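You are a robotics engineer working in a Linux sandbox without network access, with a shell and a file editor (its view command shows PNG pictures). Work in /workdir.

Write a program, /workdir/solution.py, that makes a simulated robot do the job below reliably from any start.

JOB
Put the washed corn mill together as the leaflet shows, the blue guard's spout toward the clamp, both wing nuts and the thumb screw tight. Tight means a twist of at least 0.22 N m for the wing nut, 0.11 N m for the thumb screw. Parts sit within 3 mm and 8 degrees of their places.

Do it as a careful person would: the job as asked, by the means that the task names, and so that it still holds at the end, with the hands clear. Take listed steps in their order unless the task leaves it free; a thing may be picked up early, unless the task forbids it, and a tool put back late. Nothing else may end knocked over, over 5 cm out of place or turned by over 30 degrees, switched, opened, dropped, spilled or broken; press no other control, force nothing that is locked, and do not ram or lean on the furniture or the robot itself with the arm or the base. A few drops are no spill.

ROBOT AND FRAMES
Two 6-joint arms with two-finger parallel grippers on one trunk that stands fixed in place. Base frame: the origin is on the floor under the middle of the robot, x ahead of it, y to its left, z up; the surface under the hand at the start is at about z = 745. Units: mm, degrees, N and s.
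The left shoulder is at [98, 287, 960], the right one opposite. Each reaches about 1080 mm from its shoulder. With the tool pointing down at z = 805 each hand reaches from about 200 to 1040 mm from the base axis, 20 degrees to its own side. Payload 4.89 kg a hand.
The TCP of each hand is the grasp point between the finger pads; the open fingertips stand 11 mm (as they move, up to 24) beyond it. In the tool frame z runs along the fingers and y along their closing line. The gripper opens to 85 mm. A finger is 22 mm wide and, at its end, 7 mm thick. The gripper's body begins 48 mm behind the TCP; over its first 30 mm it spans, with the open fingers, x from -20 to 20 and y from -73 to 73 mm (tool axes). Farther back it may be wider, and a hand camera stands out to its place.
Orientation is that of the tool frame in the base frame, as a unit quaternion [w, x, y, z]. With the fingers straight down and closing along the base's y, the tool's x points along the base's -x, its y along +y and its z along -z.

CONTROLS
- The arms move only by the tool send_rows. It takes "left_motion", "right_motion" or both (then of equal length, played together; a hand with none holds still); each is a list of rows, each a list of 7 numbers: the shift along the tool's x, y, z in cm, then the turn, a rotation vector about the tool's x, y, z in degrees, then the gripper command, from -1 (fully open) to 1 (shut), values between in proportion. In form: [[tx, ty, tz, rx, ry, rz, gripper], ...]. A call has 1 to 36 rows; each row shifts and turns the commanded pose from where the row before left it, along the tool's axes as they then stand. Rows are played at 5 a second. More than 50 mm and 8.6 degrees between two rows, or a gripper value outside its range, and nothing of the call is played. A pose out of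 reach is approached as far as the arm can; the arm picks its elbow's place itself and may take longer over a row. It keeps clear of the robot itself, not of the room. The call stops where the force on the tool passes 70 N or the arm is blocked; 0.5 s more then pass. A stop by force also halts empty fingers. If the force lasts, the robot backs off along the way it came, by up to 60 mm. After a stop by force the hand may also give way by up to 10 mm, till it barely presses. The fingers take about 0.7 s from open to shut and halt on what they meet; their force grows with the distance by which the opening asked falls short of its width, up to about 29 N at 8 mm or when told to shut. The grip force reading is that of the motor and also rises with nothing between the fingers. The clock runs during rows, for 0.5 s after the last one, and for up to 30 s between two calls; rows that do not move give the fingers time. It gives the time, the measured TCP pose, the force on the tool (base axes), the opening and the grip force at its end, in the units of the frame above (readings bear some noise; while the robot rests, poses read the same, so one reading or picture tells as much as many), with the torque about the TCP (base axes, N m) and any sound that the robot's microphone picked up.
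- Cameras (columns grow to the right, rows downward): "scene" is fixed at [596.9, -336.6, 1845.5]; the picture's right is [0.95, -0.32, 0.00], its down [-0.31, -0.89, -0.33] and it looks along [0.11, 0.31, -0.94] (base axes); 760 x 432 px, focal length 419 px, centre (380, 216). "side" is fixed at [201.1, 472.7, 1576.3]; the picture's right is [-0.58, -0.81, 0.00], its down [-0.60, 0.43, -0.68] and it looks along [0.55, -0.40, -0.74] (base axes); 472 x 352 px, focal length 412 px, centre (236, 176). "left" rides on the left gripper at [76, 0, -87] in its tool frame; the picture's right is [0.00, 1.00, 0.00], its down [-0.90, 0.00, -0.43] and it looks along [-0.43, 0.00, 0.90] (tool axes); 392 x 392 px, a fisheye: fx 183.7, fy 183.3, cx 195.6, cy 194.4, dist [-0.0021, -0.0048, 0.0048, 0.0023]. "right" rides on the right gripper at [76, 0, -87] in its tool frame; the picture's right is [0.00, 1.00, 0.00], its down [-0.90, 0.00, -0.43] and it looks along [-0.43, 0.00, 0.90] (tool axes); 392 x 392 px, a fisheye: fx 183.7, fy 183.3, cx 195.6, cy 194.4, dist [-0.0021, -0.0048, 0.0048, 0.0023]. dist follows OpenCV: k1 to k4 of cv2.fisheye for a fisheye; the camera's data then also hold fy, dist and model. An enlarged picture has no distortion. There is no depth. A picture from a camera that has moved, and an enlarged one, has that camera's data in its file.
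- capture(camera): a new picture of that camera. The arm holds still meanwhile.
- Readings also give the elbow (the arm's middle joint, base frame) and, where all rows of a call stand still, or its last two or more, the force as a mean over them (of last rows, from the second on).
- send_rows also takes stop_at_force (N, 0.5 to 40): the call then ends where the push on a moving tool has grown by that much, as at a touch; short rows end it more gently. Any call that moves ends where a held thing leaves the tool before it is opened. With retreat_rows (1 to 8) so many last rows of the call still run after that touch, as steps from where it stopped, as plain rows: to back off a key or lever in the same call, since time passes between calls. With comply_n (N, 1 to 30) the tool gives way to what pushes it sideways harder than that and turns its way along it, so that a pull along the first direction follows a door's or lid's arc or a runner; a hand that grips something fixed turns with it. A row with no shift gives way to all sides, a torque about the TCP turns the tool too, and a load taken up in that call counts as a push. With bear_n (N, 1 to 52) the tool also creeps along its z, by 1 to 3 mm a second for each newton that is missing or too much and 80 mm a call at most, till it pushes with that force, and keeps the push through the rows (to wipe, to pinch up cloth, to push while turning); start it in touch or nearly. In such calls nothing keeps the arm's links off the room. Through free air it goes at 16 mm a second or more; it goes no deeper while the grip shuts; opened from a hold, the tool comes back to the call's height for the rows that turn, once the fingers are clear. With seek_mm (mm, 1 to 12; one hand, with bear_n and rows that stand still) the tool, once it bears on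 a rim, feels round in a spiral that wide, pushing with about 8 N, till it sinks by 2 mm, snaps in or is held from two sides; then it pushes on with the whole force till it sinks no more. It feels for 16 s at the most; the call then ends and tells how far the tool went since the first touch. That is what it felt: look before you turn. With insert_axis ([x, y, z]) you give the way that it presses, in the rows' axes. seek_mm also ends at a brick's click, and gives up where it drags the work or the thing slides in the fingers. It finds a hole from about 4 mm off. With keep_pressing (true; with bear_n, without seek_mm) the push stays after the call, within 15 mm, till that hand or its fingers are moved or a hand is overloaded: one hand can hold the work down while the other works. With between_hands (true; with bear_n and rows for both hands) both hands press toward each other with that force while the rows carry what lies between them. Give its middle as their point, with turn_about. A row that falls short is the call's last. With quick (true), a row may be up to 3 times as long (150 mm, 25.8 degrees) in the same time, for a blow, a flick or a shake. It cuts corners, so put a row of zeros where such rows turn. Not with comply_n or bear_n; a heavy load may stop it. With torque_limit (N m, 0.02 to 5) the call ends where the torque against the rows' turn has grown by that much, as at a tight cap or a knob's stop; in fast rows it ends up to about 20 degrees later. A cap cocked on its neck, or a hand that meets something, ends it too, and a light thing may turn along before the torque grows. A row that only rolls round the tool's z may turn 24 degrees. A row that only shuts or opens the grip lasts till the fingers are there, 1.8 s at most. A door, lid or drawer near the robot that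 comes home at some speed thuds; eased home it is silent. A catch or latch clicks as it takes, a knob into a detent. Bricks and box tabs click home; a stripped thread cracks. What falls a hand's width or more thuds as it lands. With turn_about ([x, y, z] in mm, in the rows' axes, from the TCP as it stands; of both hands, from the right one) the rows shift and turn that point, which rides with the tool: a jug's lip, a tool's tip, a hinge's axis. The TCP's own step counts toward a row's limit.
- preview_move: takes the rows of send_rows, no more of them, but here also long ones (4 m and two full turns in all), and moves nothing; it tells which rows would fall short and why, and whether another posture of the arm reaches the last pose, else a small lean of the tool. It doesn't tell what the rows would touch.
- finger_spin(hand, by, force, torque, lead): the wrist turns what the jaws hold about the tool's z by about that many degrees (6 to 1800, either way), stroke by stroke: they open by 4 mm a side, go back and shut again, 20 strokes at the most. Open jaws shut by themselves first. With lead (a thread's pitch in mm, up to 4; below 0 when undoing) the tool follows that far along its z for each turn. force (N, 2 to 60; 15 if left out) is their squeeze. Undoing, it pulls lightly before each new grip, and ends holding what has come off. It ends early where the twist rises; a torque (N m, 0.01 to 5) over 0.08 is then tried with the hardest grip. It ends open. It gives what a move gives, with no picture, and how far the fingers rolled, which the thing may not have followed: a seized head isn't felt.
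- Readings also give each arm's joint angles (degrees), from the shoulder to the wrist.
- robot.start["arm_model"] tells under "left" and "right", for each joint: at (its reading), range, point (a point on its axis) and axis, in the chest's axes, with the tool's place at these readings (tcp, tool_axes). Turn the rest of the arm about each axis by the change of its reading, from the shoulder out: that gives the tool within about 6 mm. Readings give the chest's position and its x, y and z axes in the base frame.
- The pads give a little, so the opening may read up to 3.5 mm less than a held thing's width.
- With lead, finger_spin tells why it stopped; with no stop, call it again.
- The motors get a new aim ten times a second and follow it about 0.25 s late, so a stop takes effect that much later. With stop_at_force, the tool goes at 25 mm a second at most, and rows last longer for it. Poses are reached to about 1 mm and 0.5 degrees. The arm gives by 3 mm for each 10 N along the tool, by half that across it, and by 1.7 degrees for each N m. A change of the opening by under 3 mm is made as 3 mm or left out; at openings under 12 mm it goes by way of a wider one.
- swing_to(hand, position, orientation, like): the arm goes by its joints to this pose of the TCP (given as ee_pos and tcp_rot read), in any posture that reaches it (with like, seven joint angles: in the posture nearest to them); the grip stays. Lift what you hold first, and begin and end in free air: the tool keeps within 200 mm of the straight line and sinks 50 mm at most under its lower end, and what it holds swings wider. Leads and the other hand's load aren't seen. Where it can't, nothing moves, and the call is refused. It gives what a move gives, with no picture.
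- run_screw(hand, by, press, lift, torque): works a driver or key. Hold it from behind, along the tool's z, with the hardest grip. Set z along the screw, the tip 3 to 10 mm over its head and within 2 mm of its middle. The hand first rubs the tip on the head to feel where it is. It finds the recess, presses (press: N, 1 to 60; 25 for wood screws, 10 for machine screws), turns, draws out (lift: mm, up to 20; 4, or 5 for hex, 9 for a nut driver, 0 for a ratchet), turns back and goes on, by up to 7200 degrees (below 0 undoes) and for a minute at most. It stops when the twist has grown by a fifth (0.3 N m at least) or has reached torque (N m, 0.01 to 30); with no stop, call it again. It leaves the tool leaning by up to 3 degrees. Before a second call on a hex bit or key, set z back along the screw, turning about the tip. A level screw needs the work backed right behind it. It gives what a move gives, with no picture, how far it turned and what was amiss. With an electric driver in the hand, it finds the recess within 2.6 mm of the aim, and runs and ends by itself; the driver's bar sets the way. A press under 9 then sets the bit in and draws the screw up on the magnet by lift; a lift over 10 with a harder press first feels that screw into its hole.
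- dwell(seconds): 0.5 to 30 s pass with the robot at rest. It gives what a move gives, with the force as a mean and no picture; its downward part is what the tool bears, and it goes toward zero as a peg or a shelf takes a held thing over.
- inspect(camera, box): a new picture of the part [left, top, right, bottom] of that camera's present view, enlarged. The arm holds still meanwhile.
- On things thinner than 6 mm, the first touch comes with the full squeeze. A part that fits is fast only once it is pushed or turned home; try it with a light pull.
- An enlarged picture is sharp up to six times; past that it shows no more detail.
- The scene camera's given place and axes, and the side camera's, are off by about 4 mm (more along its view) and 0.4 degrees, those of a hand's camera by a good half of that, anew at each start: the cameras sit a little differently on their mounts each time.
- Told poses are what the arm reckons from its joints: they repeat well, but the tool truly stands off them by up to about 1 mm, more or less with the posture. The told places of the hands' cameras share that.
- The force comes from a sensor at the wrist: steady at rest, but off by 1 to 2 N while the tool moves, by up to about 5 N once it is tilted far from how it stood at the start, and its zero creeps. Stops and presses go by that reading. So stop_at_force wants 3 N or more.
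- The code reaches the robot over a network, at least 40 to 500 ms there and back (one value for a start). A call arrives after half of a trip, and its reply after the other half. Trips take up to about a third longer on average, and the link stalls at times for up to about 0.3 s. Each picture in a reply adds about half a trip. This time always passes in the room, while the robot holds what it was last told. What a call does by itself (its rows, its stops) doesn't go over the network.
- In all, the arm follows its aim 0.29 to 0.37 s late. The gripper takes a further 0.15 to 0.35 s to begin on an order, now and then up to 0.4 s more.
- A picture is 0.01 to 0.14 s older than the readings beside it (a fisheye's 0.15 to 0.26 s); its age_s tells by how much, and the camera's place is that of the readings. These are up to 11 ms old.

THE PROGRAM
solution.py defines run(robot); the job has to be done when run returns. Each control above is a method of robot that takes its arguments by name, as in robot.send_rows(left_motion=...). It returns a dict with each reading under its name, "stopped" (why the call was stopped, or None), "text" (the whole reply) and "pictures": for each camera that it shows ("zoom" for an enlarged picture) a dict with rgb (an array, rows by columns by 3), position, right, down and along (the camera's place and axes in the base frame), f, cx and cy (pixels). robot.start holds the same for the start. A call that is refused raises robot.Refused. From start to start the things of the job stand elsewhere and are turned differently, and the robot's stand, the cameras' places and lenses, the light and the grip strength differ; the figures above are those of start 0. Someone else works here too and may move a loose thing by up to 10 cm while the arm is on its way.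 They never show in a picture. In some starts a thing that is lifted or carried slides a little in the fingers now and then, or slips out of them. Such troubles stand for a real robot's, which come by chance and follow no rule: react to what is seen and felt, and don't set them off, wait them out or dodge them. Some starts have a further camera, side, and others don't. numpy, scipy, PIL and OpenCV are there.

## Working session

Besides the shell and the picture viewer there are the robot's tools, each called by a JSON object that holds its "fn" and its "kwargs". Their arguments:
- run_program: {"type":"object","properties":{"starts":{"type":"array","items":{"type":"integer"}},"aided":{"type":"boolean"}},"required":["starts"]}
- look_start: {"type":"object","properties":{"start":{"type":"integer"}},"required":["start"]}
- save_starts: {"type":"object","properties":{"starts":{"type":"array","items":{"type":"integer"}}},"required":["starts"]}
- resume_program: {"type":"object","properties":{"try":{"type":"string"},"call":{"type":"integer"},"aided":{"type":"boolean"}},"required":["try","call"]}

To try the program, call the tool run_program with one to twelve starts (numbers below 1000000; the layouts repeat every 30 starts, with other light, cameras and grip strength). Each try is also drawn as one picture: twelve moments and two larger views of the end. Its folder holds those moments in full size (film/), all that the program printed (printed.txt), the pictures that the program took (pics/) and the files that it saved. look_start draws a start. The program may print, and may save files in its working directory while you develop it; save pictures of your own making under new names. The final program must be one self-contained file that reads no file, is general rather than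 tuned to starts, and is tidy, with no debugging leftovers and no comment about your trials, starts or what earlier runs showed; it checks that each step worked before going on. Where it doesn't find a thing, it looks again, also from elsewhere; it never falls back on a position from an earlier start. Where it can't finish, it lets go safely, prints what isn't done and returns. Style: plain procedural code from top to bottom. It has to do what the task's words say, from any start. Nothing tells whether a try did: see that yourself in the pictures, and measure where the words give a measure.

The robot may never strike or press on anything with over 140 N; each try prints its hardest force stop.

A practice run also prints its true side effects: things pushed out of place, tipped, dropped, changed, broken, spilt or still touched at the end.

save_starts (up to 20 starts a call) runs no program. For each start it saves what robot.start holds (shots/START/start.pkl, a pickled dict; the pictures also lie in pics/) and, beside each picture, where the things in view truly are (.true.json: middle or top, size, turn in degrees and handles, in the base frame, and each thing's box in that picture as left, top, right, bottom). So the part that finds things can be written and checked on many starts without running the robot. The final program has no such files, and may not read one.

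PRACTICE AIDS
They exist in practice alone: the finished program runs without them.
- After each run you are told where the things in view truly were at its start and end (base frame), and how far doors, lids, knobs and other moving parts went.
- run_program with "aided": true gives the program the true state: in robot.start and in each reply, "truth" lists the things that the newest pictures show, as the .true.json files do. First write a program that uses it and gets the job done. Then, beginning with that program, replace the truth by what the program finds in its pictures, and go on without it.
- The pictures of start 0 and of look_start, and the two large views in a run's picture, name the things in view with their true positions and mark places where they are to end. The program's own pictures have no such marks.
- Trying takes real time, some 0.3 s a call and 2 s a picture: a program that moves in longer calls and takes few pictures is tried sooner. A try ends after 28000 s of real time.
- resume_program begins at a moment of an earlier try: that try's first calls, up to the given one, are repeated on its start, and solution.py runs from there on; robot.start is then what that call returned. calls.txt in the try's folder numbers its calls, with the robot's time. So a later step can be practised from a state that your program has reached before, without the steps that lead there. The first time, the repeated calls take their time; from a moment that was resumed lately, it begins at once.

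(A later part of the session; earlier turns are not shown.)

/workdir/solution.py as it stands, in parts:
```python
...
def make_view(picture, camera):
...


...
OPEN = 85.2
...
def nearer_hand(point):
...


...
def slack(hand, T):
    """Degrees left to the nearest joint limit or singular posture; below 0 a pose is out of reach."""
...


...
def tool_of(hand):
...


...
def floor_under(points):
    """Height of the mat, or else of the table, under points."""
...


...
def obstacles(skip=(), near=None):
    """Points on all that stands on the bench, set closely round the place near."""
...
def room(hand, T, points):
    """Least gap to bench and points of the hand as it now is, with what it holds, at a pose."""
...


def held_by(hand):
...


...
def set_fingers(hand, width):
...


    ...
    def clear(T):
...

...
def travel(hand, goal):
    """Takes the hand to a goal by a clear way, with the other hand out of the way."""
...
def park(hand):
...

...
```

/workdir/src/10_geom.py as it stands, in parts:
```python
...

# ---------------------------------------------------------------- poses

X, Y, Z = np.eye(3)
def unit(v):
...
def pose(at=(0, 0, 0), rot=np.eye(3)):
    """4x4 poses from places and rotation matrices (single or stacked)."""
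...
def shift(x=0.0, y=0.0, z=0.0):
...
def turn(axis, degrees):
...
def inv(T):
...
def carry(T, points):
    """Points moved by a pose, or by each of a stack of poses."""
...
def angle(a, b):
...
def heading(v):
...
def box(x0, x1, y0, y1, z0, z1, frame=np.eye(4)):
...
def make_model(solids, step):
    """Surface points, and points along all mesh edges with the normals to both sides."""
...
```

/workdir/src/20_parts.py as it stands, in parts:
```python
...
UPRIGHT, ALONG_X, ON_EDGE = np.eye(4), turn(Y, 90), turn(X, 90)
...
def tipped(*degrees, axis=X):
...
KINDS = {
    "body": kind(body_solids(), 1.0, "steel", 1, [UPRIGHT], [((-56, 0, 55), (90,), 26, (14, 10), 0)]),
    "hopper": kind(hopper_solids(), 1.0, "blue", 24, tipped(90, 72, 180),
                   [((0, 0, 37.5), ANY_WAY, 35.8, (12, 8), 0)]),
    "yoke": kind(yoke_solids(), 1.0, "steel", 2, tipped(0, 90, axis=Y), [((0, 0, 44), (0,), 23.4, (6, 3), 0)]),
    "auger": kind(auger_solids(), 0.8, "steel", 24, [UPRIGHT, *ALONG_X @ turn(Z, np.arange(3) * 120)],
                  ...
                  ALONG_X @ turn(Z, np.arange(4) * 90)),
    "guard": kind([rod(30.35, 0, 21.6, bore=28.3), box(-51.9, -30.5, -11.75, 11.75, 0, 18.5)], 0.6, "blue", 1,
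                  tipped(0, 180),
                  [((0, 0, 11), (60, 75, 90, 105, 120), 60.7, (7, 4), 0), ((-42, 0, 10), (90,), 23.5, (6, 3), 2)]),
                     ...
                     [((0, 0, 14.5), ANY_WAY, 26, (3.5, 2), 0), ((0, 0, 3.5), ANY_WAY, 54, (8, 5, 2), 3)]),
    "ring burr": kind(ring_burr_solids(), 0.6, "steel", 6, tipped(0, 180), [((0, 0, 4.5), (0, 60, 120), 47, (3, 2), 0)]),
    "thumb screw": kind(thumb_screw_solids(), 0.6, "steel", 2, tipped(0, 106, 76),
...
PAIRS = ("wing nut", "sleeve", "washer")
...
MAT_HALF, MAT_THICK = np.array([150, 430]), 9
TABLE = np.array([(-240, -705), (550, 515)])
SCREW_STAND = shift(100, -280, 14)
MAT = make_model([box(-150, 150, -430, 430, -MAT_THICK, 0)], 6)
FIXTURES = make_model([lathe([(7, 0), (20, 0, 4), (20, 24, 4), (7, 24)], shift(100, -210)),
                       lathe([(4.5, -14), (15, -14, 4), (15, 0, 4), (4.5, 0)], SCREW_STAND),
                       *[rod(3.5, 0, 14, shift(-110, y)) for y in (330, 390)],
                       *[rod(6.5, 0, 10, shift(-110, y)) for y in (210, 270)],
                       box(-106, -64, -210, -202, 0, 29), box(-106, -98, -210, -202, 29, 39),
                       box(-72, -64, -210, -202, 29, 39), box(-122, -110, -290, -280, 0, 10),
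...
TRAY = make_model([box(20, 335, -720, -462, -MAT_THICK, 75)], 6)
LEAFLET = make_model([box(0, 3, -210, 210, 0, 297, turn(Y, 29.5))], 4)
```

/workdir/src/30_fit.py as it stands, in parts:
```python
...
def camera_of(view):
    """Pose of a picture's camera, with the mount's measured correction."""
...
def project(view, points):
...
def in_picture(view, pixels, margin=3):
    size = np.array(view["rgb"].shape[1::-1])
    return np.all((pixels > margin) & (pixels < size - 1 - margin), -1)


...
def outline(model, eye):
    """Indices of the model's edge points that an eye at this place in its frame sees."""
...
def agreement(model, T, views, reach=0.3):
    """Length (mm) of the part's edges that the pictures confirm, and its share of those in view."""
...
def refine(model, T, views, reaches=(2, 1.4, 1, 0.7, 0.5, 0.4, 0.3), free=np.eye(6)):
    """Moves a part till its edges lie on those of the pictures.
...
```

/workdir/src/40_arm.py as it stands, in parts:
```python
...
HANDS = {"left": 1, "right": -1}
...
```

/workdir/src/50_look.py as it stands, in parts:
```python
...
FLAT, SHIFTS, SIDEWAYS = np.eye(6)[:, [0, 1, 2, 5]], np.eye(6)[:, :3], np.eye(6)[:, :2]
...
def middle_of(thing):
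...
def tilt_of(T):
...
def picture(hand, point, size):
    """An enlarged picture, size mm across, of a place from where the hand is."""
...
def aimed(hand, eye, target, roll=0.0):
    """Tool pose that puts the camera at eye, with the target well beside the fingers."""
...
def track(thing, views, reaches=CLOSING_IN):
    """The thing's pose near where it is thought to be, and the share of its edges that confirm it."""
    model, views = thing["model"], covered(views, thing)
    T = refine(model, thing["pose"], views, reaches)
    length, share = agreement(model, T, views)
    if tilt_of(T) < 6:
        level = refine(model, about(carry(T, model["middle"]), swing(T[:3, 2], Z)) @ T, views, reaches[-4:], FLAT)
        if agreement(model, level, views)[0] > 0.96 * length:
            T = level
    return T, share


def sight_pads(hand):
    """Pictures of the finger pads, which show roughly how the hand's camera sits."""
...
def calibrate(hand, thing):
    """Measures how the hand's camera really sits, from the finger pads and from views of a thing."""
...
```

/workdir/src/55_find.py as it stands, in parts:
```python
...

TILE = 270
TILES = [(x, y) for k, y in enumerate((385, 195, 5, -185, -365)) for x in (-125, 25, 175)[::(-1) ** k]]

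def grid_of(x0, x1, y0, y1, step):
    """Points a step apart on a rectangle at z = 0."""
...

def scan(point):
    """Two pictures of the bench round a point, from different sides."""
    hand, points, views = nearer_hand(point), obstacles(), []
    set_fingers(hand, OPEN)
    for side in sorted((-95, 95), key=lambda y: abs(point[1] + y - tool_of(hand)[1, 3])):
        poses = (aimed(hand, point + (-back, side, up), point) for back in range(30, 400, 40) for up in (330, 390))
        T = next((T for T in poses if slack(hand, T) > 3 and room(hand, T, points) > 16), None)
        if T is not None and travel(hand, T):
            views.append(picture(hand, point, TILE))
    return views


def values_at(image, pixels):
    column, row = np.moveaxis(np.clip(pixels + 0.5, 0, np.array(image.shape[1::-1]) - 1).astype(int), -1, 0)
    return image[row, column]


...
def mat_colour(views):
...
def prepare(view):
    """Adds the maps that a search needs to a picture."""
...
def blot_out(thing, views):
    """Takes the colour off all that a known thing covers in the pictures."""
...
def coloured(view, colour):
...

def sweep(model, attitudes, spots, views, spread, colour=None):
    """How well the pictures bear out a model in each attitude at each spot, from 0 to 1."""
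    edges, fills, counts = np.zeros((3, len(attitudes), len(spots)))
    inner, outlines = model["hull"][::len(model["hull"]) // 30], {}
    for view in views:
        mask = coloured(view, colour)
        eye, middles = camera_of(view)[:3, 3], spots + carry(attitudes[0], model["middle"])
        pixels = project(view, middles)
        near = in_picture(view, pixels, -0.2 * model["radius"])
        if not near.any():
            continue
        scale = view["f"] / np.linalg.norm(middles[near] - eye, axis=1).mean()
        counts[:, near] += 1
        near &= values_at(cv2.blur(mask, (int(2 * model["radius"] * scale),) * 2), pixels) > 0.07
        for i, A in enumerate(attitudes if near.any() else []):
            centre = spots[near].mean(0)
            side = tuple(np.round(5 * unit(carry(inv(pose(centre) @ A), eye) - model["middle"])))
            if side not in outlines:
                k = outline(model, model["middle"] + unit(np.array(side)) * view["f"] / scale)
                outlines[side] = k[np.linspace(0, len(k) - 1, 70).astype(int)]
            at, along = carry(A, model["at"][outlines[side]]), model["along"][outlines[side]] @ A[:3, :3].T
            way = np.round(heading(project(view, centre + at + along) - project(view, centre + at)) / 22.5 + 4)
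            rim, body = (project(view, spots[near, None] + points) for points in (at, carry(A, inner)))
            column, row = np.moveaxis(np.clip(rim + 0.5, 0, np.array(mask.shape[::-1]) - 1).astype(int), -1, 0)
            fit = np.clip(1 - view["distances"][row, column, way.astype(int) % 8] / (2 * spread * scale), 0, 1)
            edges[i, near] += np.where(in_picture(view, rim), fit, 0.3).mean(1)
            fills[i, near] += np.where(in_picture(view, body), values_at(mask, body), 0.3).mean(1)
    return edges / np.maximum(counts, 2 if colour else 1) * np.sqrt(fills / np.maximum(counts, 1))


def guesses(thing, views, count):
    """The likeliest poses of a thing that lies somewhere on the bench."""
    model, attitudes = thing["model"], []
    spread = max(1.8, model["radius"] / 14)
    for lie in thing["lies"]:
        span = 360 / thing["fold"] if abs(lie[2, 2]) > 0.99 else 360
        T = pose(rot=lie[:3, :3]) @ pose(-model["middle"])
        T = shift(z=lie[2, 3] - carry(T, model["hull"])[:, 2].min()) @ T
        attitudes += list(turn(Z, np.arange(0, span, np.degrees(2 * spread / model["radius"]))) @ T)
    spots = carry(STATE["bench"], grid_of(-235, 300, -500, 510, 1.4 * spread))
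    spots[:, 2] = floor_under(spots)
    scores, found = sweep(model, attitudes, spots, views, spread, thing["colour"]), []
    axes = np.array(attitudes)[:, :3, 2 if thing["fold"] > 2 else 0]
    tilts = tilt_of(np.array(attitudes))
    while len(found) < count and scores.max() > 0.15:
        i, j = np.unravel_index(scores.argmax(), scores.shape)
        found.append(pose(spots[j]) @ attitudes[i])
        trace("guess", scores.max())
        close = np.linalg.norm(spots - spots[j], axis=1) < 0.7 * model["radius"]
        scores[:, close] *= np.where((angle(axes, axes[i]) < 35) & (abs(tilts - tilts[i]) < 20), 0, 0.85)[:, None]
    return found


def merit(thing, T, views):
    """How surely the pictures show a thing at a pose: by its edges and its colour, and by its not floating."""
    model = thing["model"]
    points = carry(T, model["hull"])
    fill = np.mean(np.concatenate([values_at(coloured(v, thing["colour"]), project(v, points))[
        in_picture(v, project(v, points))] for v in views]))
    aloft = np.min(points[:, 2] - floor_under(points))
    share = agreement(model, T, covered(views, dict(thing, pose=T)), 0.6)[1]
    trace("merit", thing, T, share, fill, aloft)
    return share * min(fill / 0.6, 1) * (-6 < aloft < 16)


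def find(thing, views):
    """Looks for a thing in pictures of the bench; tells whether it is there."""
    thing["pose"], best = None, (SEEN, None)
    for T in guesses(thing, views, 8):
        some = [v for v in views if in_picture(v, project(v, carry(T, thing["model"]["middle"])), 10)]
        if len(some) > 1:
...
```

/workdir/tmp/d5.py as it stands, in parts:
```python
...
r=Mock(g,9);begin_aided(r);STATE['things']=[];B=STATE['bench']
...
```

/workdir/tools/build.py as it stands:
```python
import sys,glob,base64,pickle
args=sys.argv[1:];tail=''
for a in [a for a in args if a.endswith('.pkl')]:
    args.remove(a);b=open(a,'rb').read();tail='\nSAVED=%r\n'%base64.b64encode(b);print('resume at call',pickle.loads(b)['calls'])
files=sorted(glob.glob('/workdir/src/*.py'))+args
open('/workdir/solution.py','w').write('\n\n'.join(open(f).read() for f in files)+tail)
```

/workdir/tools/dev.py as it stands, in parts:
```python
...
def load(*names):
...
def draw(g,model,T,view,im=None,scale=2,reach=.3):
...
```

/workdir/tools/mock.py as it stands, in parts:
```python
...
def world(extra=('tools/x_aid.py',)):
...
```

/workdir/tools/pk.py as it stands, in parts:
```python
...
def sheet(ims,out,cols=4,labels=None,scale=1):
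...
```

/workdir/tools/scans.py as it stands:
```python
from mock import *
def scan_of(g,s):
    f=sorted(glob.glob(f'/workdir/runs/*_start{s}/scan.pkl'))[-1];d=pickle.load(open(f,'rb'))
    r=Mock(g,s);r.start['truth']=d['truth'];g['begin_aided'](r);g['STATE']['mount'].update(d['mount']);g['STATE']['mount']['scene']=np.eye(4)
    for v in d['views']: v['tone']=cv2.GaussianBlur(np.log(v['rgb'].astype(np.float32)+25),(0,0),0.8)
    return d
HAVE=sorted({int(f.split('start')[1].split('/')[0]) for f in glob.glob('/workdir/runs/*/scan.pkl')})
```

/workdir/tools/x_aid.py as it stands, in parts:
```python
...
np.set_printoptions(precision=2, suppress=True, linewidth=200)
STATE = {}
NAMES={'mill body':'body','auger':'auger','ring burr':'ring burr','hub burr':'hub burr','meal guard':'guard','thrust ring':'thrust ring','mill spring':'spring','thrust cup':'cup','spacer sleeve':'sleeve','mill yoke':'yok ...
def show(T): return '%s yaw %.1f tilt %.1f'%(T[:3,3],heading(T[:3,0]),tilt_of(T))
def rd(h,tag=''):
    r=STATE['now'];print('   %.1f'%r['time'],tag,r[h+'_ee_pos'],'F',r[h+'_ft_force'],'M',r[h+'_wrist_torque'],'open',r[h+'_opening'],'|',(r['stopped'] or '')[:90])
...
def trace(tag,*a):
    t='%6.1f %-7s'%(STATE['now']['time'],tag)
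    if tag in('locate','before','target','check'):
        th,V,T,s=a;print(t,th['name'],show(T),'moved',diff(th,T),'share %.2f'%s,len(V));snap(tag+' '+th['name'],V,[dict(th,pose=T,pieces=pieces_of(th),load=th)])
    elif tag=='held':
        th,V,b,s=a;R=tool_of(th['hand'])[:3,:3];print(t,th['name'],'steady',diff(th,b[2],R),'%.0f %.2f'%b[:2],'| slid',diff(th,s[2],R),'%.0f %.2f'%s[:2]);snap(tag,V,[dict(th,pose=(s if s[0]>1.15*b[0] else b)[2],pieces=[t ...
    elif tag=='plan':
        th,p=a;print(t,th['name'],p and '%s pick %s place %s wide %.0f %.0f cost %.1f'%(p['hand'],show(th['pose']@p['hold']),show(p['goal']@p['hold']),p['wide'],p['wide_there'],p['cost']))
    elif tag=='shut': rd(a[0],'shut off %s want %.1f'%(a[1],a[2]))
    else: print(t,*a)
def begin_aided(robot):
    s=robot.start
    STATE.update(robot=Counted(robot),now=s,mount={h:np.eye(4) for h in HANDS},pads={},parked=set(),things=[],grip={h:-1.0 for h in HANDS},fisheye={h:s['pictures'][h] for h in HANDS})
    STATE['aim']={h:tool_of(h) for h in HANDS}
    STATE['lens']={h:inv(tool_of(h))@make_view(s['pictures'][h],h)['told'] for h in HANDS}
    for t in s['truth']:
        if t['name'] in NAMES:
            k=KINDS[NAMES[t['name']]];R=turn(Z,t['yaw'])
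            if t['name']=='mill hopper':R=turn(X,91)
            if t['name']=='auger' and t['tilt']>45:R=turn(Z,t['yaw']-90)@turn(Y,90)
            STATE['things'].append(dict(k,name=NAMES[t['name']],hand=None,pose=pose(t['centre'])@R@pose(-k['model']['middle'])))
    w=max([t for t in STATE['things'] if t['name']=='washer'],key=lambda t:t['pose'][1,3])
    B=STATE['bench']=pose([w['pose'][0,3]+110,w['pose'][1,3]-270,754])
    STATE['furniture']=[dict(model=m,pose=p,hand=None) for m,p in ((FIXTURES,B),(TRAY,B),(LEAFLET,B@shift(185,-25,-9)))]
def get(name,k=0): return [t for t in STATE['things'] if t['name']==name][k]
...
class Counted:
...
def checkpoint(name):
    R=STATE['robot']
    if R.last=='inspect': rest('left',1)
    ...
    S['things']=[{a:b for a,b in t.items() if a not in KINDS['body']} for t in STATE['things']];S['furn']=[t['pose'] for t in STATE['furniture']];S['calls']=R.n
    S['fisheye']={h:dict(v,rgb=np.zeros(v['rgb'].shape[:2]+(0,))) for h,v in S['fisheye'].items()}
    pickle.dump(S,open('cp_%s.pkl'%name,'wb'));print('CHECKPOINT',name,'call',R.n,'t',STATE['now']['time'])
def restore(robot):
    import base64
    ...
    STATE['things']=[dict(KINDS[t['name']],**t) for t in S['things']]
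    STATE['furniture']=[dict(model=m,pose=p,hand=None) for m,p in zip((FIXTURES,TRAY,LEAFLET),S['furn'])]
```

```bash
cd /workdir && pkill -f f2.py; python3 - <<'EOF'
p='src/55_find.py';s=open(p).read()
a=s.index('def sweep(');b=s.index('def guesses(')
s=s[:a]+'''def sweep(model, attitudes, spots, views, spread, colour=None):
    """How well the pictures bear out a model in each attitude at each spot, from 0 to 1."""
    middles, sights = spots + carry(attitudes[0], model["middle"]), []
    counts, votes = np.zeros((2, len(spots)))
    for view in views:
        pixels, mask = project(view, middles), coloured(view, colour)
        near = in_picture(view, pixels, -0.2 * model["radius"])
        if near.any():
            scale = view["f"] / np.linalg.norm(middles[near] - camera_of(view)[:3, 3], axis=1).mean()
            counts += near
            votes += near & (values_at(cv2.blur(mask, (int(2 * model["radius"] * scale),) * 2), pixels) > 0.07)
            sights.append((view, mask, near, scale))
    edges, fills = np.zeros((2, len(attitudes), len(spots)))
    inner, outlines = model["hull"][::len(model["hull"]) // 30], {}
    for view, mask, near, scale in sights:
        near = np.flatnonzero(near & (votes > 0.6 * counts))
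        for i, A in enumerate(attitudes if len(near) else []):
            T = pose(spots[near].mean(0)) @ A
            side = tuple(np.round(5 * unit(carry(inv(T), camera_of(view)[:3, 3]) - model["middle"])))
            if side not in outlines:
                k = outline(model, model["middle"] + unit(np.array(side)) * view["f"] / scale)
                outlines[side] = k[np.linspace(0, len(k) - 1, 70).astype(int)]
            at, along = model["at"][outlines[side]], model["along"][outlines[side]]
            way = np.round(heading(project(view, carry(T, at + along)) - project(view, carry(T, at))) / 22.5 + 4)
            rim, body = (project(view, spots[near, None] + carry(A, points)) for points in (at, inner))
            gaps = values_at(view["distances"], rim, way.astype(int) % 8) / (2 * spread * scale)
            edges[i, near] += np.where(in_picture(view, rim), 1 - np.minimum(gaps, 1), 0.3).mean(1)
            fills[i, near] += np.where(in_picture(view, body), values_at(mask, body), 0.3).mean(1)
    return edges * np.sqrt(fills) / np.maximum(counts, 2) ** 1.5


'''+s[b:]
s=s.replace('''def values_at(image, pixels):
    column, row = np.moveaxis(np.clip(pixels + 0.5, 0, np.array(image.shape[1::-1]) - 1).astype(int), -1, 0)
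    return image[row, column]''','''def values_at(image, pixels, *layer):
    column, row = (np.clip(pixels[..., k] + 0.5, 0, image.shape[1 - k] - 1).astype(int) for k in (0, 1))
    return image[(row, column, *layer)]''')
open(p,'w').write(s)
p='src/30_fit.py';s=open(p).read()
s=s.replace('''    size = np.array(view["rgb"].shape[1::-1])
    return np.all((pixels > margin) & (pixels < size - 1 - margin), -1)''','''    rows, columns = (np.array(view["rgb"].shape[:2]) - 1) / 2
    return (abs(pixels[..., 0] - columns) < columns - margin) & (abs(pixels[..., 1] - rows) < rows - margin)''')
open(p,'w').write(s)
p='src/20_parts.py';s=open(p).read()
s=s.replace('''"steel", 6, tipped(0, 180),''','''"steel", 6, [UPRIGHT],''').replace('''0.6, "blue", 1,
                  tipped(0, 180),''','''0.6, "blue", 1,
                  [UPRIGHT],''')
open(p,'w').write(s)
EOF
./py tmp/f2.py 3 auger "wing nut" sleeve "ring burr" washer spring | cut -c1-330
```

```text
auger 7.0s ['0.67', '0.49', '0.35', '0.34', '0.33', '0.31', '0.27', '0.26']
     [ 866.65 -190.72  760.88] yaw 156.8 tilt 83.5 s 0.24 f 0.60 al -8.6
     [ 864.35 -191.51  765.39] yaw 179.4 tilt 92.1 s 0.19 f 0.53 al -0.2
     [882.22 378.42 749.41] yaw 119.2 tilt 81.8 s 0.14 f 0.27 al -21.3
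     [ 864.39 -181.63  806.18] yaw -1.3 tilt 3.3 s 0.15 f 0.66 al -11.9
     [833.52 260.48 818.28] yaw 0.0 tilt 4.2 s 0.16 f 0.63 al 0.2
     [1179.92  129.04  751.89] yaw -82.5 tilt 91.9 s 0.13 f 0.50 al -4.8
     [833.35 360.24 758.15] yaw -114.4 tilt 67.7 s 0.13 f 0.27 al -22.9
     [881.78 370.71 764.08] yaw -101.5 tilt 79.5 s 0.12 f 0.28 al -8.0
ring burr 2.7s ['0.65', '0.19', '0.18', '0.16', '0.16']
     [849.21 360.27 756.53] yaw 8.4 tilt 0.0 s 0.46 f 0.79 al 1.2
     [ 873.03 -174.71  758.99] yaw 23.4 tilt 7.6 s 0.12 f 0.32 al 0.1
     [892.89 366.12 754.33] yaw 13.2 tilt 14.3 s 0.12 f 0.28 al -7.5
     [ 877.82 -196.1   753.19] yaw 18.2 tilt 10.2 s 0.11 f 0.31 al -6.9
     [ 882.46 -215.71  753.85] yaw 47.6 tilt 6.1 s 0.08 f 0.28 al -4.3
wing nut 8.2s ['0.40', '0.33', '0.32', '0.32', '0.32', '0.32', '0.31', '0.27']
     [917.15 366.2  763.08] yaw 123.2 tilt 8.0 s 0.37 f 0.71 al 0.8
     [923.15 192.36 761.42] yaw 1.9 tilt 0.0 s 0.37 f 0.59 al 0.2
     [ 873.42 -180.68  762.82] yaw 84.1 tilt 89.8 s 0.20 f 0.88 al 3.4
     [ 875.58 -165.65  763.75] yaw 67.4 tilt 0.0 s 0.21 f 0.89 al 2.5
     [ 871.95 -143.74  754.78] yaw -90.2 tilt 121.3 s 0.23 f 0.71 al -4.0
     [ 863.6  -224.09  760.63] yaw -93.8 tilt 118.5 s 0.25 f 0.73 al 0.5
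     [ 869.32 -205.6   755.82] yaw -89.8 tilt 131.5 s 0.15 f 0.85 al -9.8
     [ 873.93 -180.98  764.99] yaw 68.9 tilt 13.5 s 0.20 f 0.93 al 2.0
wing nut 8.2s ['0.40', '0.33', '0.32', '0.32', '0.32', '0.32', '0.31', '0.27']
     [917.15 366.2  763.08] yaw 123.2 tilt 8.0 s 0.37 f 0.71 al 0.8
     [923.15 192.36 761.42] yaw 1.9 tilt 0.0 s 0.37 f 0.59 al 0.2
     [ 873.42 -180.68  762.82] yaw 84.1 tilt 89.8 s 0.20 f 0.88 al 3.4
     [ 875.58 -165.65  763.75] yaw 67.4 tilt 0.0 s 0.21 f 0.89 al 2.5
     [ 871.95 -143.74  754.78] yaw -90.2 tilt 121.3 s 0.23 f 0.71 al -4.0
     [ 863.6  -224.09  760.63] yaw -93.8 tilt 118.5 s 0.25 f 0.73 al 0.5
     [ 869.32 -205.6   755.82] yaw -89.8 tilt 131.5 s 0.15 f 0.85 al -9.8
     [ 873.93 -180.98  764.99] yaw 68.9 tilt 13.5 s 0.20 f 0.93 al 2.0
sleeve 2.3s ['0.67', '0.62', '0.35', '0.29', '0.29', '0.27', '0.27', '0.26']
     [713.94 398.47 759.57] yaw 11.9 tilt 0.0 s 0.60 f 0.78 al -6.0
     [742.89 359.39 769.45] yaw 49.8 tilt 0.0 s 0.63 f 0.66 al 3.8
     [ 896.88 -528.26  749.24] yaw -179.3 tilt 92.3 s 0.23 f 0.85 al -2.1
     [ 896.73 -528.25  749.38] yaw 0.8 tilt 88.1 s 0.21 f 0.83 al -1.9
     [1151.76 -515.23  751.75] yaw 0.5 tilt 89.8 s 0.27 f 0.62 al 0.9
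     [1166.2  -513.21  750.06] yaw 9.0 tilt 11.2 s 0.20 f 0.61 al -8.0
     [ 953.63 -519.3   748.1 ] yaw 179.8 tilt 90.3 s 0.28 f 0.84 al -2.8
     [1088.49 -509.63  747.16] yaw -90.0 tilt 87.1 s 0.23 f 0.52 al -4.3
sleeve 2.2s ['0.67', '0.35', '0.29', '0.29', '0.27', '0.27', '0.26', '0.26']
     [713.94 398.47 759.57] yaw 11.9 tilt 0.0 s 0.60 f 0.78 al -6.0
     [ 896.88 -528.26  749.24] yaw -179.3 tilt 92.3 s 0.23 f 0.85 al -2.1
     [ 896.73 -528.25  749.38] yaw 0.8 tilt 88.1 s 0.21 f 0.83 al -1.9
     [1151.76 -515.23  751.75] yaw 0.5 tilt 89.8 s 0.27 f 0.62 al 0.9
     [1166.2  -513.21  750.06] yaw 9.0 tilt 11.2 s 0.20 f 0.61 al -8.0
     [ 953.63 -519.3   748.1 ] yaw 179.8 tilt 90.3 s 0.28 f 0.84 al -2.8
     [1088.49 -509.63  747.16] yaw -90.0 tilt 87.1 s 0.23 f 0.52 al -4.3
     [ 901.85 -557.29  724.55] yaw -4.0 tilt 76.9 s 0.22 f 0.91 al -29.3
spring 1.1s ['0.59', '0.28', '0.22', '0.22', '0.22', '0.21', '0.20', '0.19']
     [ 856.75 -415.92  754.46] yaw -20.6 tilt 11.0 s 0.53 f 0.67 al -4.2
     [ 856.19 -416.2   756.06] yaw 179.1 tilt 100.0 s 0.28 f 0.59 al -6.4
     [1031.8  -540.01  755.38] yaw -143.0 tilt 100.1 s 0.14 f 0.68 al 2.0
     [ 856.47 -416.3   756.63] yaw -0.9 tilt 78.7 s 0.31 f 0.61 al -5.8
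     [1077.27 -541.84  751.81] yaw -1.5 tilt 82.6 s 0.09 f 0.73 al -1.4
     [1076.24 -538.4   761.77] yaw -161.0 tilt 112.2 s 0.26 f 0.86 al 8.0
     [1047.88 -536.33  762.02] yaw -158.8 tilt 106.2 s 0.15 f 0.75 al 8.4
     [1047.43 -541.56  763.72] yaw -112.9 tilt 96.1 s 0.17 f 0.87 al 10.5
washer 1.1s ['0.46', '0.44', '0.22', '0.18', '0.16', '0.16']
     [755.66 168.67 763.31] yaw -1.6 tilt 12.0 s 0.45 f 0.70 al 8.6
     [755.91 229.68 762.94] yaw -7.0 tilt 6.8 s 0.47 f 0.73 al 9.2
     [755.66 226.78 758.44] yaw -7.7 tilt 9.6 s 0.36 f 0.62 al 4.2
     [755.52 170.52 763.6 ] yaw 19.3 tilt 10.2 s 0.42 f 0.72 al 9.2
     [754.96 232.9  758.3 ] yaw 22.5 tilt 15.1 s 0.28 f 0.59 al 3.0
     [751.7  163.64 763.96] yaw -50.7 tilt 23.5 s 0.17 f 0.37 al 7.5
washer 0.7s ['0.46', '0.18', '0.16']
     [755.66 168.67 763.31] yaw -1.6 tilt 12.0 s 0.45 f 0.70 al 8.6
     [755.52 170.52 763.6 ] yaw 19.3 tilt 10.2 s 0.42 f 0.72 al 9.2
     [751.7  163.64 763.96] yaw -50.7 tilt 23.5 s 0.17 f 0.37 al 7.5
3 85s body 2/0 | hoppe 2/91 | yoke 1/4 | auger MISS | guard 3/0 | hub b 3/0 | ring  2/0 | thumb [ -59. -347.    8.]/103 | wing  MISS | wing  MISS | cup 2/0 | thrus 2/0 | sleev 1/0 | sleev MISS | sprin 7/11 | washe 3/7 | washe 3/12
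```

```bash
cd /workdir && cat > tmp/f5.py <<'EOF'
from scans import *
g=world(); globals().update(g);g['trace']=lambda *a:None
F=pickle.load(open('tmp/furn.pkl','rb'));ims=[]
for s in (3,9,6):
    d=scan_of(g,s);V=d['views'];true=STATE['things'];STATE['things']=[];B,L=F[s];STATE['bench']=B
    for f,p in zip(STATE['furniture'],(B,B,L)): f['pose']=p
    STATE['mat colour']={h:mat_colour([v for v in V if v['camera']==h]) for h in HANDS}
    m=middle_of([t for t in true if t['name']=='auger'][0]);V=[prepare(v) for v in V if in_picture(v,project(v,m),30)]
    t=dict(KINDS['auger'],name='auger',hand=None,pose=None);T0=guesses(t,V,1)[0];M=t['model']
    res=[]
    for a in range(0,360,30):
        T=refine(M,T0@turn(Z,a),V,np.geomspace(3,.6,8));res.append((agreement(M,T,V,.6)[1],a,T))
    print(s,m,len(V),[(a,round(sh,2)) for sh,a,T in res]);T=max(res,key=lambda r:r[0])[2];print(show(T0),show(T),carry(T,M['middle']))
    for P in (T0,T):
        for v in V[:2]:
            im=draw(g,M,P,v,scale=2,reach=.6);c=(project(v,m)*2).astype(int);c=np.clip(c,190,784-190);ims.append(im[c[1]-190:c[1]+190,c[0]-190:c[0]+190])
sheet(ims,'tmp/a.png',4)
EOF
./py tmp/f5.py
```

```text
3 [ 870. -189.  769.] 2 [(0, np.float64(0.29)), (30, np.float64(0.27)), (60, np.float64(0.24)), (90, np.float64(0.25)), (120, np.float64(0.23)), (150, np.float64(0.23)), (180, np.float64(0.24)), (210, np.float64(0.3)), (240, np.float64(0.27)), (270, np.float64(0.3)), (300, np.float64(0.26)), (330, np.float64(0.26))]
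[ 871.42 -123.04  765.61] yaw 0.1 tilt 90.0 [ 871.17 -123.26  768.45] yaw -21.1 tilt 88.7 [ 869.45 -190.22  769.93]
9 [ 827. -159.  769.] 5 [(0, np.float64(0.31)), (30, np.float64(0.25)), (60, np.float64(0.31)), (90, np.float64(0.35)), (120, np.float64(0.36)), (150, np.float64(0.27)), (180, np.float64(0.28)), (210, np.float64(0.25)), (240, np.float64(0.43)), (270, np.float64(0.44)), (300, np.float64(0.44)), (330, np.float64(0.34))]
[ 890.68 -136.55  767.4 ] yaw 106.4 tilt 90.0 [ 890.31 -139.56  768.8 ] yaw 111.8 tilt 90.2 [ 826.3  -159.36  768.61]
6 [1016. -344.  768.] 4 [(0, np.float64(0.26)), (30, np.float64(0.28)), (60, np.float64(0.38)), (90, np.float64(0.38)), (120, np.float64(0.34)), (150, np.float64(0.32)), (180, np.float64(0.33)), (210, np.float64(0.25)), (240, np.float64(0.27)), (270, np.float64(0.32)), (300, np.float64(0.29)), (330, np.float64(0.27))]
[ 984.21 -404.94  758.74] yaw 57.3 tilt 90.0 [ 984.15 -404.3   762.64] yaw 149.7 tilt 88.0 [1018.18 -346.64  765.04]
```

View /workdir/tmp/a.png

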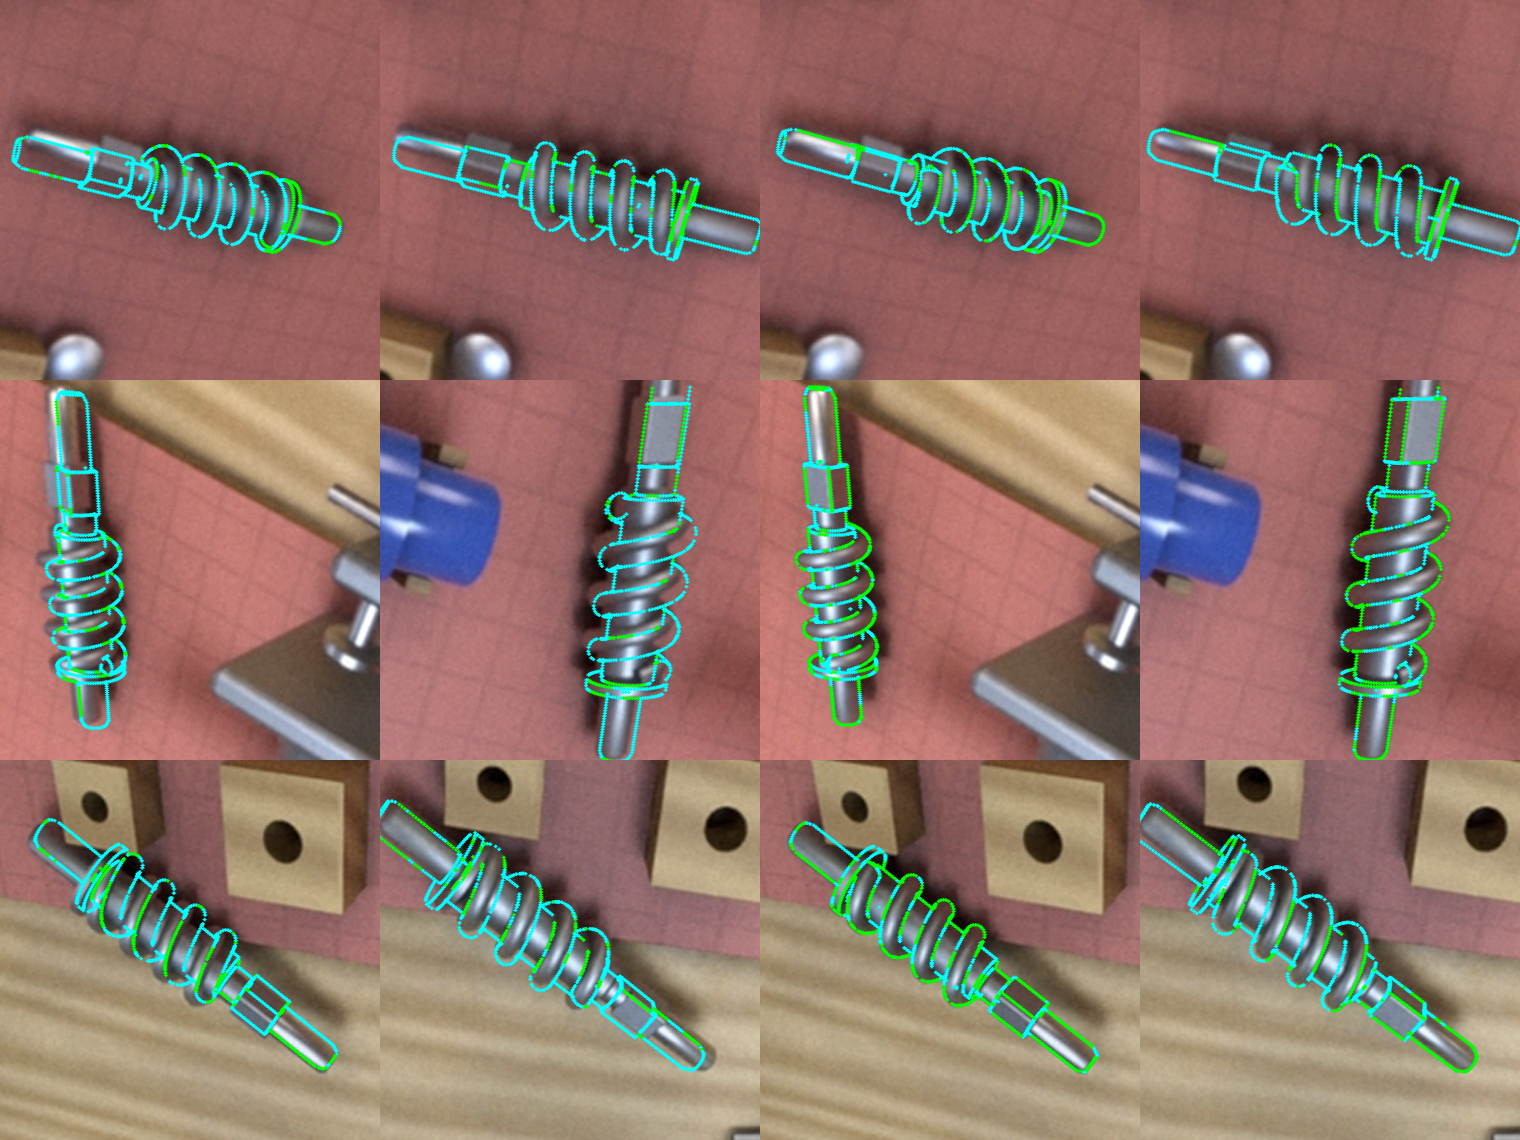

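```bash
cd /workdir && python3 - <<'EOF'
p='src/55_find.py';s=open(p).read()
a=s.index('def scan(');b=s.index('def values_at(')
s=s[:a]+'''def scan(point, skew=0):
    """Two pictures of the bench round a point, from different sides."""
    hand, points, views = nearer_hand(point), obstacles(), []
    if held_by(hand) is None:
        set_fingers(hand, OPEN)
    for side in sorted((-95, 95), key=lambda y: abs(point[1] + y - tool_of(hand)[1, 3])):
        poses = (aimed(hand, point + (-back - skew * (side > 0), side, up), point)
                 for back in range(30, 400, 40) for up in (330, 390))
        T = next((T for T in poses if slack(hand, T) > 3 and room(hand, T, points) > 16), None)
        if T is not None and travel(hand, T):
            views.append(picture(hand, point, TILE))
    return views


'''+s[b:]
a=s.index('def guesses(')
s=s[:a]+'''def guesses(thing, views, count):
    """The likeliest poses of a thing that lies somewhere on the bench, with their scores."""
    model, attitudes = thing["model"], []
    spread = max(1.8, model["radius"] / 14)
    for lie in thing["lies"]:
        span = 360 / thing["fold"] if abs(lie[2, 2]) > 0.99 else 360
        T = pose(rot=lie[:3, :3]) @ pose(-model["middle"])
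        T = shift(z=lie[2, 3] - carry(T, model["hull"])[:, 2].min()) @ T
        attitudes += list(turn(Z, np.arange(0, span, np.degrees(2 * spread / model["radius"]))) @ T)
    spots = carry(STATE["bench"], grid_of(-240, 330, -520, 515, 1.4 * spread))
    spots[:, 2] = floor_under(spots)
    for place in thing["not at"]:
        spots = spots[np.linalg.norm(spots[:, :2] - place[:2], axis=1) > 0.5 * model["radius"]]
    scores, found = sweep(model, attitudes, spots, views, spread, thing["colour"]), []
    axes, tilts = np.array(attitudes)[:, :3, 2 if thing["fold"] > 2 else 0], tilt_of(np.array(attitudes))
    while len(found) < count and scores.max() > max([0.15] + [0.5 * score for score, _ in found]):
        i, j = np.unravel_index(scores.argmax(), scores.shape)
        found.append((scores[i, j], pose(spots[j]) @ attitudes[i]))
        close = np.linalg.norm(spots - spots[j], axis=1) < 0.7 * model["radius"]
        scores[:, close] *= np.where((angle(axes, axes[i]) < 35) & (abs(tilts - tilts[i]) < 20), 0, 0.9)[:, None]
    return found


def find(thing, views):
    """Looks for a thing in pictures of the bench; tells whether it is there."""
    model, best = thing["model"], (FOUND, None)
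    for score, T in guesses(thing, views, 6):
        some = [v for v in views if in_picture(v, project(v, carry(T, model["middle"])), 10)]
        if len(some) > 1:
            T, share = track(dict(thing, pose=T, pieces=[thing]), some, np.geomspace(max(3, model["radius"] / 10), 0.7, 9))
            points = carry(T, model["hull"])
            aloft = np.min(points[:, 2] - floor_under(points))
            trace("merit", thing, T, score, share, aloft)
            if -9 < aloft < 17:
                best = max(best, (score + share, T), key=lambda option: option[0])
    if best[1] is not None:
        thing["pose"] = best[1]
        blot_out(thing, views)
    return best[1] is not None


def search(thing):
    """Looks for a thing round where it was last, then all over the bench, then once more from other sides."""
    points = list(carry(STATE["bench"], np.c_[TILES, np.zeros(len(TILES))]))
    if thing["pose"] is not None:
        last = np.r_[middle_of(thing)[:2], STATE["bench"][2, 3]]
        points = [last] + sorted(points, key=lambda point: np.linalg.norm(point - last))
    for skew in (0, 120):
        for point in points:
            views = [prepare(view) for view in scan(point, skew)]
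            for other in STATE["things"] + STATE["furniture"][:1]:
                if other["pose"] is not None and other is not thing:
                    blot_out(other, views)
            if find(thing, views):
                return True
    return False


def fit_furniture(model, spots, yaws, views, colour=None):
    """The best level pose of a large thing, among some spots and headings."""
    attitudes = turn(Z, yaws)
    scores = sweep(model, attitudes, spots, [prepare(view) for view in views], 6, colour)
    i, j = np.unravel_index(scores.argmax(), scores.shape)
    trace("furniture", scores.max())
    return refine(model, pose(spots[j]) @ attitudes[i], views, (10, 8, 6, 4, 3, 3, 2), FLAT[:, [0, 1, 3]])


def furnish(bench, leaflet, unknown):
    """Notes where the bench stands; unknown is how high things may stand on it that are not yet found."""
    STATE["bench"] = bench
    STATE["furniture"] = [dict(model=model, pose=T, hand=None) for model, T in (
        (LEAFLET, leaflet), (FIXTURES, bench), (TRAY, bench),
        (make_model([box(-200, 220, -450, 480, -MAT_THICK, unknown)], 12), bench))[:4 if unknown else 3]]


def survey():
    """Finds the mat, the leaflet and the parts, and measures how the hands' cameras sit."""
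    views = []
    for hand, side in HANDS.items():
        ahead = STATE["bench"][:3, 3] + (100, 60 * side, 0)
        travel(hand, aimed(hand, ahead + (-390, 200 * side, 520), ahead))
        views.append(picture(hand, ahead, 1000))
        sight_pads(hand)
        park(hand)
    views.append(make_view(STATE["robot"].capture(camera="scene")["pictures"]["scene"], "scene"))
    spots = carry(STATE["bench"], grid_of(-300, 300, -450, 450, 8))
    bench = STATE["bench"] = fit_furniture(MAT, spots, np.arange(-24, 25, 1.5), views)
    STATE["mat colour"] = {view["camera"]: mat_colour([view]) for view in views}
    spots = carry(bench @ shift(z=-MAT_THICK), grid_of(120, 380, -300, 300, 8))
    leaflet = fit_furniture(LEAFLET, spots, heading(bench[:3, 0]) + np.arange(-20, 21, 2), views, "steel")
    furnish(bench, leaflet, TALLEST)
    trace("overview", views)

    views = [view for x, y in TILES for view in scan(carry(bench, (x, y, 0)))]
    STATE["mat colour"] = {hand: mat_colour([v for v in views if v["camera"] == hand]) for hand in HANDS}
    views = [prepare(view) for view in views]
    blot_out(STATE["furniture"][0], views)
    body = STATE["things"][0]
    if not (find(body, views) or search(body)):
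        raise RuntimeError("the body was not found")
    for hand in HANDS:
        calibrate(hand, body)
    bench = refine(MAT, shift(z=body["pose"][2, 3] - bench[2, 3]) @ bench, views, (6, 4, 3, 2, 1.5, 1), FLAT[:, [0, 1, 3]])
    furnish(bench, refine(LEAFLET, leaflet, views, (6, 4, 3, 2, 1.5, 1), FLAT), TALLEST)
    trace("scanned", views)
    missed = [thing for thing in STATE["things"][1:] if not find(thing, views)]
    for thing in missed:
        search(thing)
    furnish(bench, STATE["furniture"][0]["pose"], 0)
'''
s=s.replace('TILE = 270\n','TILE, TALLEST = 270, 146\nFOUND = 0.62  # what the scores of a search and of a fit have to add up to\n')
open(p,'w').write(s)
p='src/50_look.py';s=open(p).read()
s=s.replace('''    length, share = agreement(model, T, views)
    if tilt_of(T) < 6:''','''    length, share = agreement(model, T, views, reaches[-1])
    if tilt_of(T) < 6:''').replace("if agreement(model, level, views)[0] > 0.96 * length:","if agreement(model, level, views, reaches[-1])[0] > 0.96 * length:")
open(p,'w').write(s)
EOF
cat > src/80_run.py <<'EOF'
# ---------------------------------------------------------------- the job


def begin(robot):
    start = robot.start
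    STATE.clear()
    STATE.update(robot=robot, now=start, pads={}, parked=set(), grip=dict.fromkeys(HANDS, -1.0),
                 mount=dict.fromkeys([*HANDS, "scene"], np.eye(4)), fisheye=start["pictures"])
    STATE["mat colour"] = {}
    STATE["aim"] = {hand: tool_of(hand) for hand in HANDS}
    STATE["lens"] = {hand: inv(tool_of(hand)) @ make_view(start["pictures"][hand], hand)["told"] for hand in HANDS}
    STATE["things"] = [{**kind, "name": name, "pose": None, "hand": None, "not at": []}
                       for name, kind in KINDS.items() for _ in range(2 if name in PAIRS else 1)]
    ahead = shift(850, 0, TABLE_TOP + MAT_THICK)
    furnish(ahead, ahead @ shift(250), TALLEST)
EOF
python3 - <<'EOF'
p='/workdir/src/20_parts.py';s=open(p).read()
s=s.replace('TABLE = np.array([(-240, -705), (550, 515)])\n','TABLE_TOP = 745\n');open(p,'w').write(s)
p='/workdir/src/10_geom.py';s=open(p).read()
s=s.replace('# ---------------------------------------------------------------- poses\n','STATE = {}\n\n# ---------------------------------------------------------------- poses\n');open(p,'w').write(s)
p='/workdir/tools/x_aid.py';s=open(p).read()
s=s.replace('STATE = {}\n','')
s=s.replace("dict(k,name=NAMES[t['name']],hand=None,","dict(k,**{'not at':[]},name=NAMES[t['name']],hand=None,")
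s=s.replace("for m,p in ((FIXTURES,B),(TRAY,B),(LEAFLET,B@shift(185,-25,-9)))]","for m,p in ((LEAFLET,B@shift(185,-25,-9)),(FIXTURES,B),(TRAY,B))]")
s=s.replace("zip((FIXTURES,TRAY,LEAFLET),S['furn'])","zip((LEAFLET,FIXTURES,TRAY),S['furn'])")
s=s.replace("    elif tag=='shut':","""    elif tag=='merit':
        th,T,sc,sh,al=a
        if STATE.get('loud'): print(t,th['name'],show(pose(carry(T,th['model']['middle']),T[:3,:3])),'score %.2f share %.2f aloft %.1f'%(sc,sh,al))
    elif tag in('overview','scanned'):
        pickle.dump(dict(views=[{k:v for k,v in w.items() if k not in('tone','colours','distances')} for w in a[0]],mount=STATE['mount'],bench=STATE['bench'],leaflet=STATE['furniture'][0]['pose'],body=STATE['things'][0]['pose'],truth=STATE['robot'].start.get('truth')),open(tag+'.pkl','wb'))
        print(t,'bench',show(STATE['bench']),'leaflet',show(inv(STATE['bench'])@STATE['furniture'][0]['pose']))
    elif tag=='shut':""")
s=s.replace("S['fisheye']={h:dict(v,rgb=np.zeros(v['rgb'].shape[:2]+(0,))) for h,v in S['fisheye'].items()}","S['fisheye']={h:dict(v,rgb=np.zeros(v['rgb'].shape[:2]+(0,))) for h,v in S['fisheye'].items() if h in HANDS}")
s+='''def against_truth():
    out=[]
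    for t in STATE['things']:
        e=-1 if t['pose'] is None else min([np.linalg.norm(middle_of(t)-u['centre']) for u in STATE['robot'].start.get('truth',[]) if NAMES.get(u['name'])==t['name']]+[99])
        out.append('%s %s'%(t['name'][:5],'MISS' if e<0 else '%.0f/%.0f'%(e,tilt_of(t['pose']))))
    print(' | '.join(out))
'''
open(p,'w').write(s)
EOF
cat > tmp/e6.py <<'EOF'
def run(robot):
    begin(Counted(robot));t0=time.process_time()
    g=globals();g['search']=lambda t:False
    survey();against_truth();print('t %.0f cpu %.0f'%(STATE['now']['time'],time.process_time()-t0));checkpoint('survey')
EOF
./py tools/build.py tools/x_aid.py tmp/e6.py && ./py -c "
import solution" && echo ok
```

```text
ok
```

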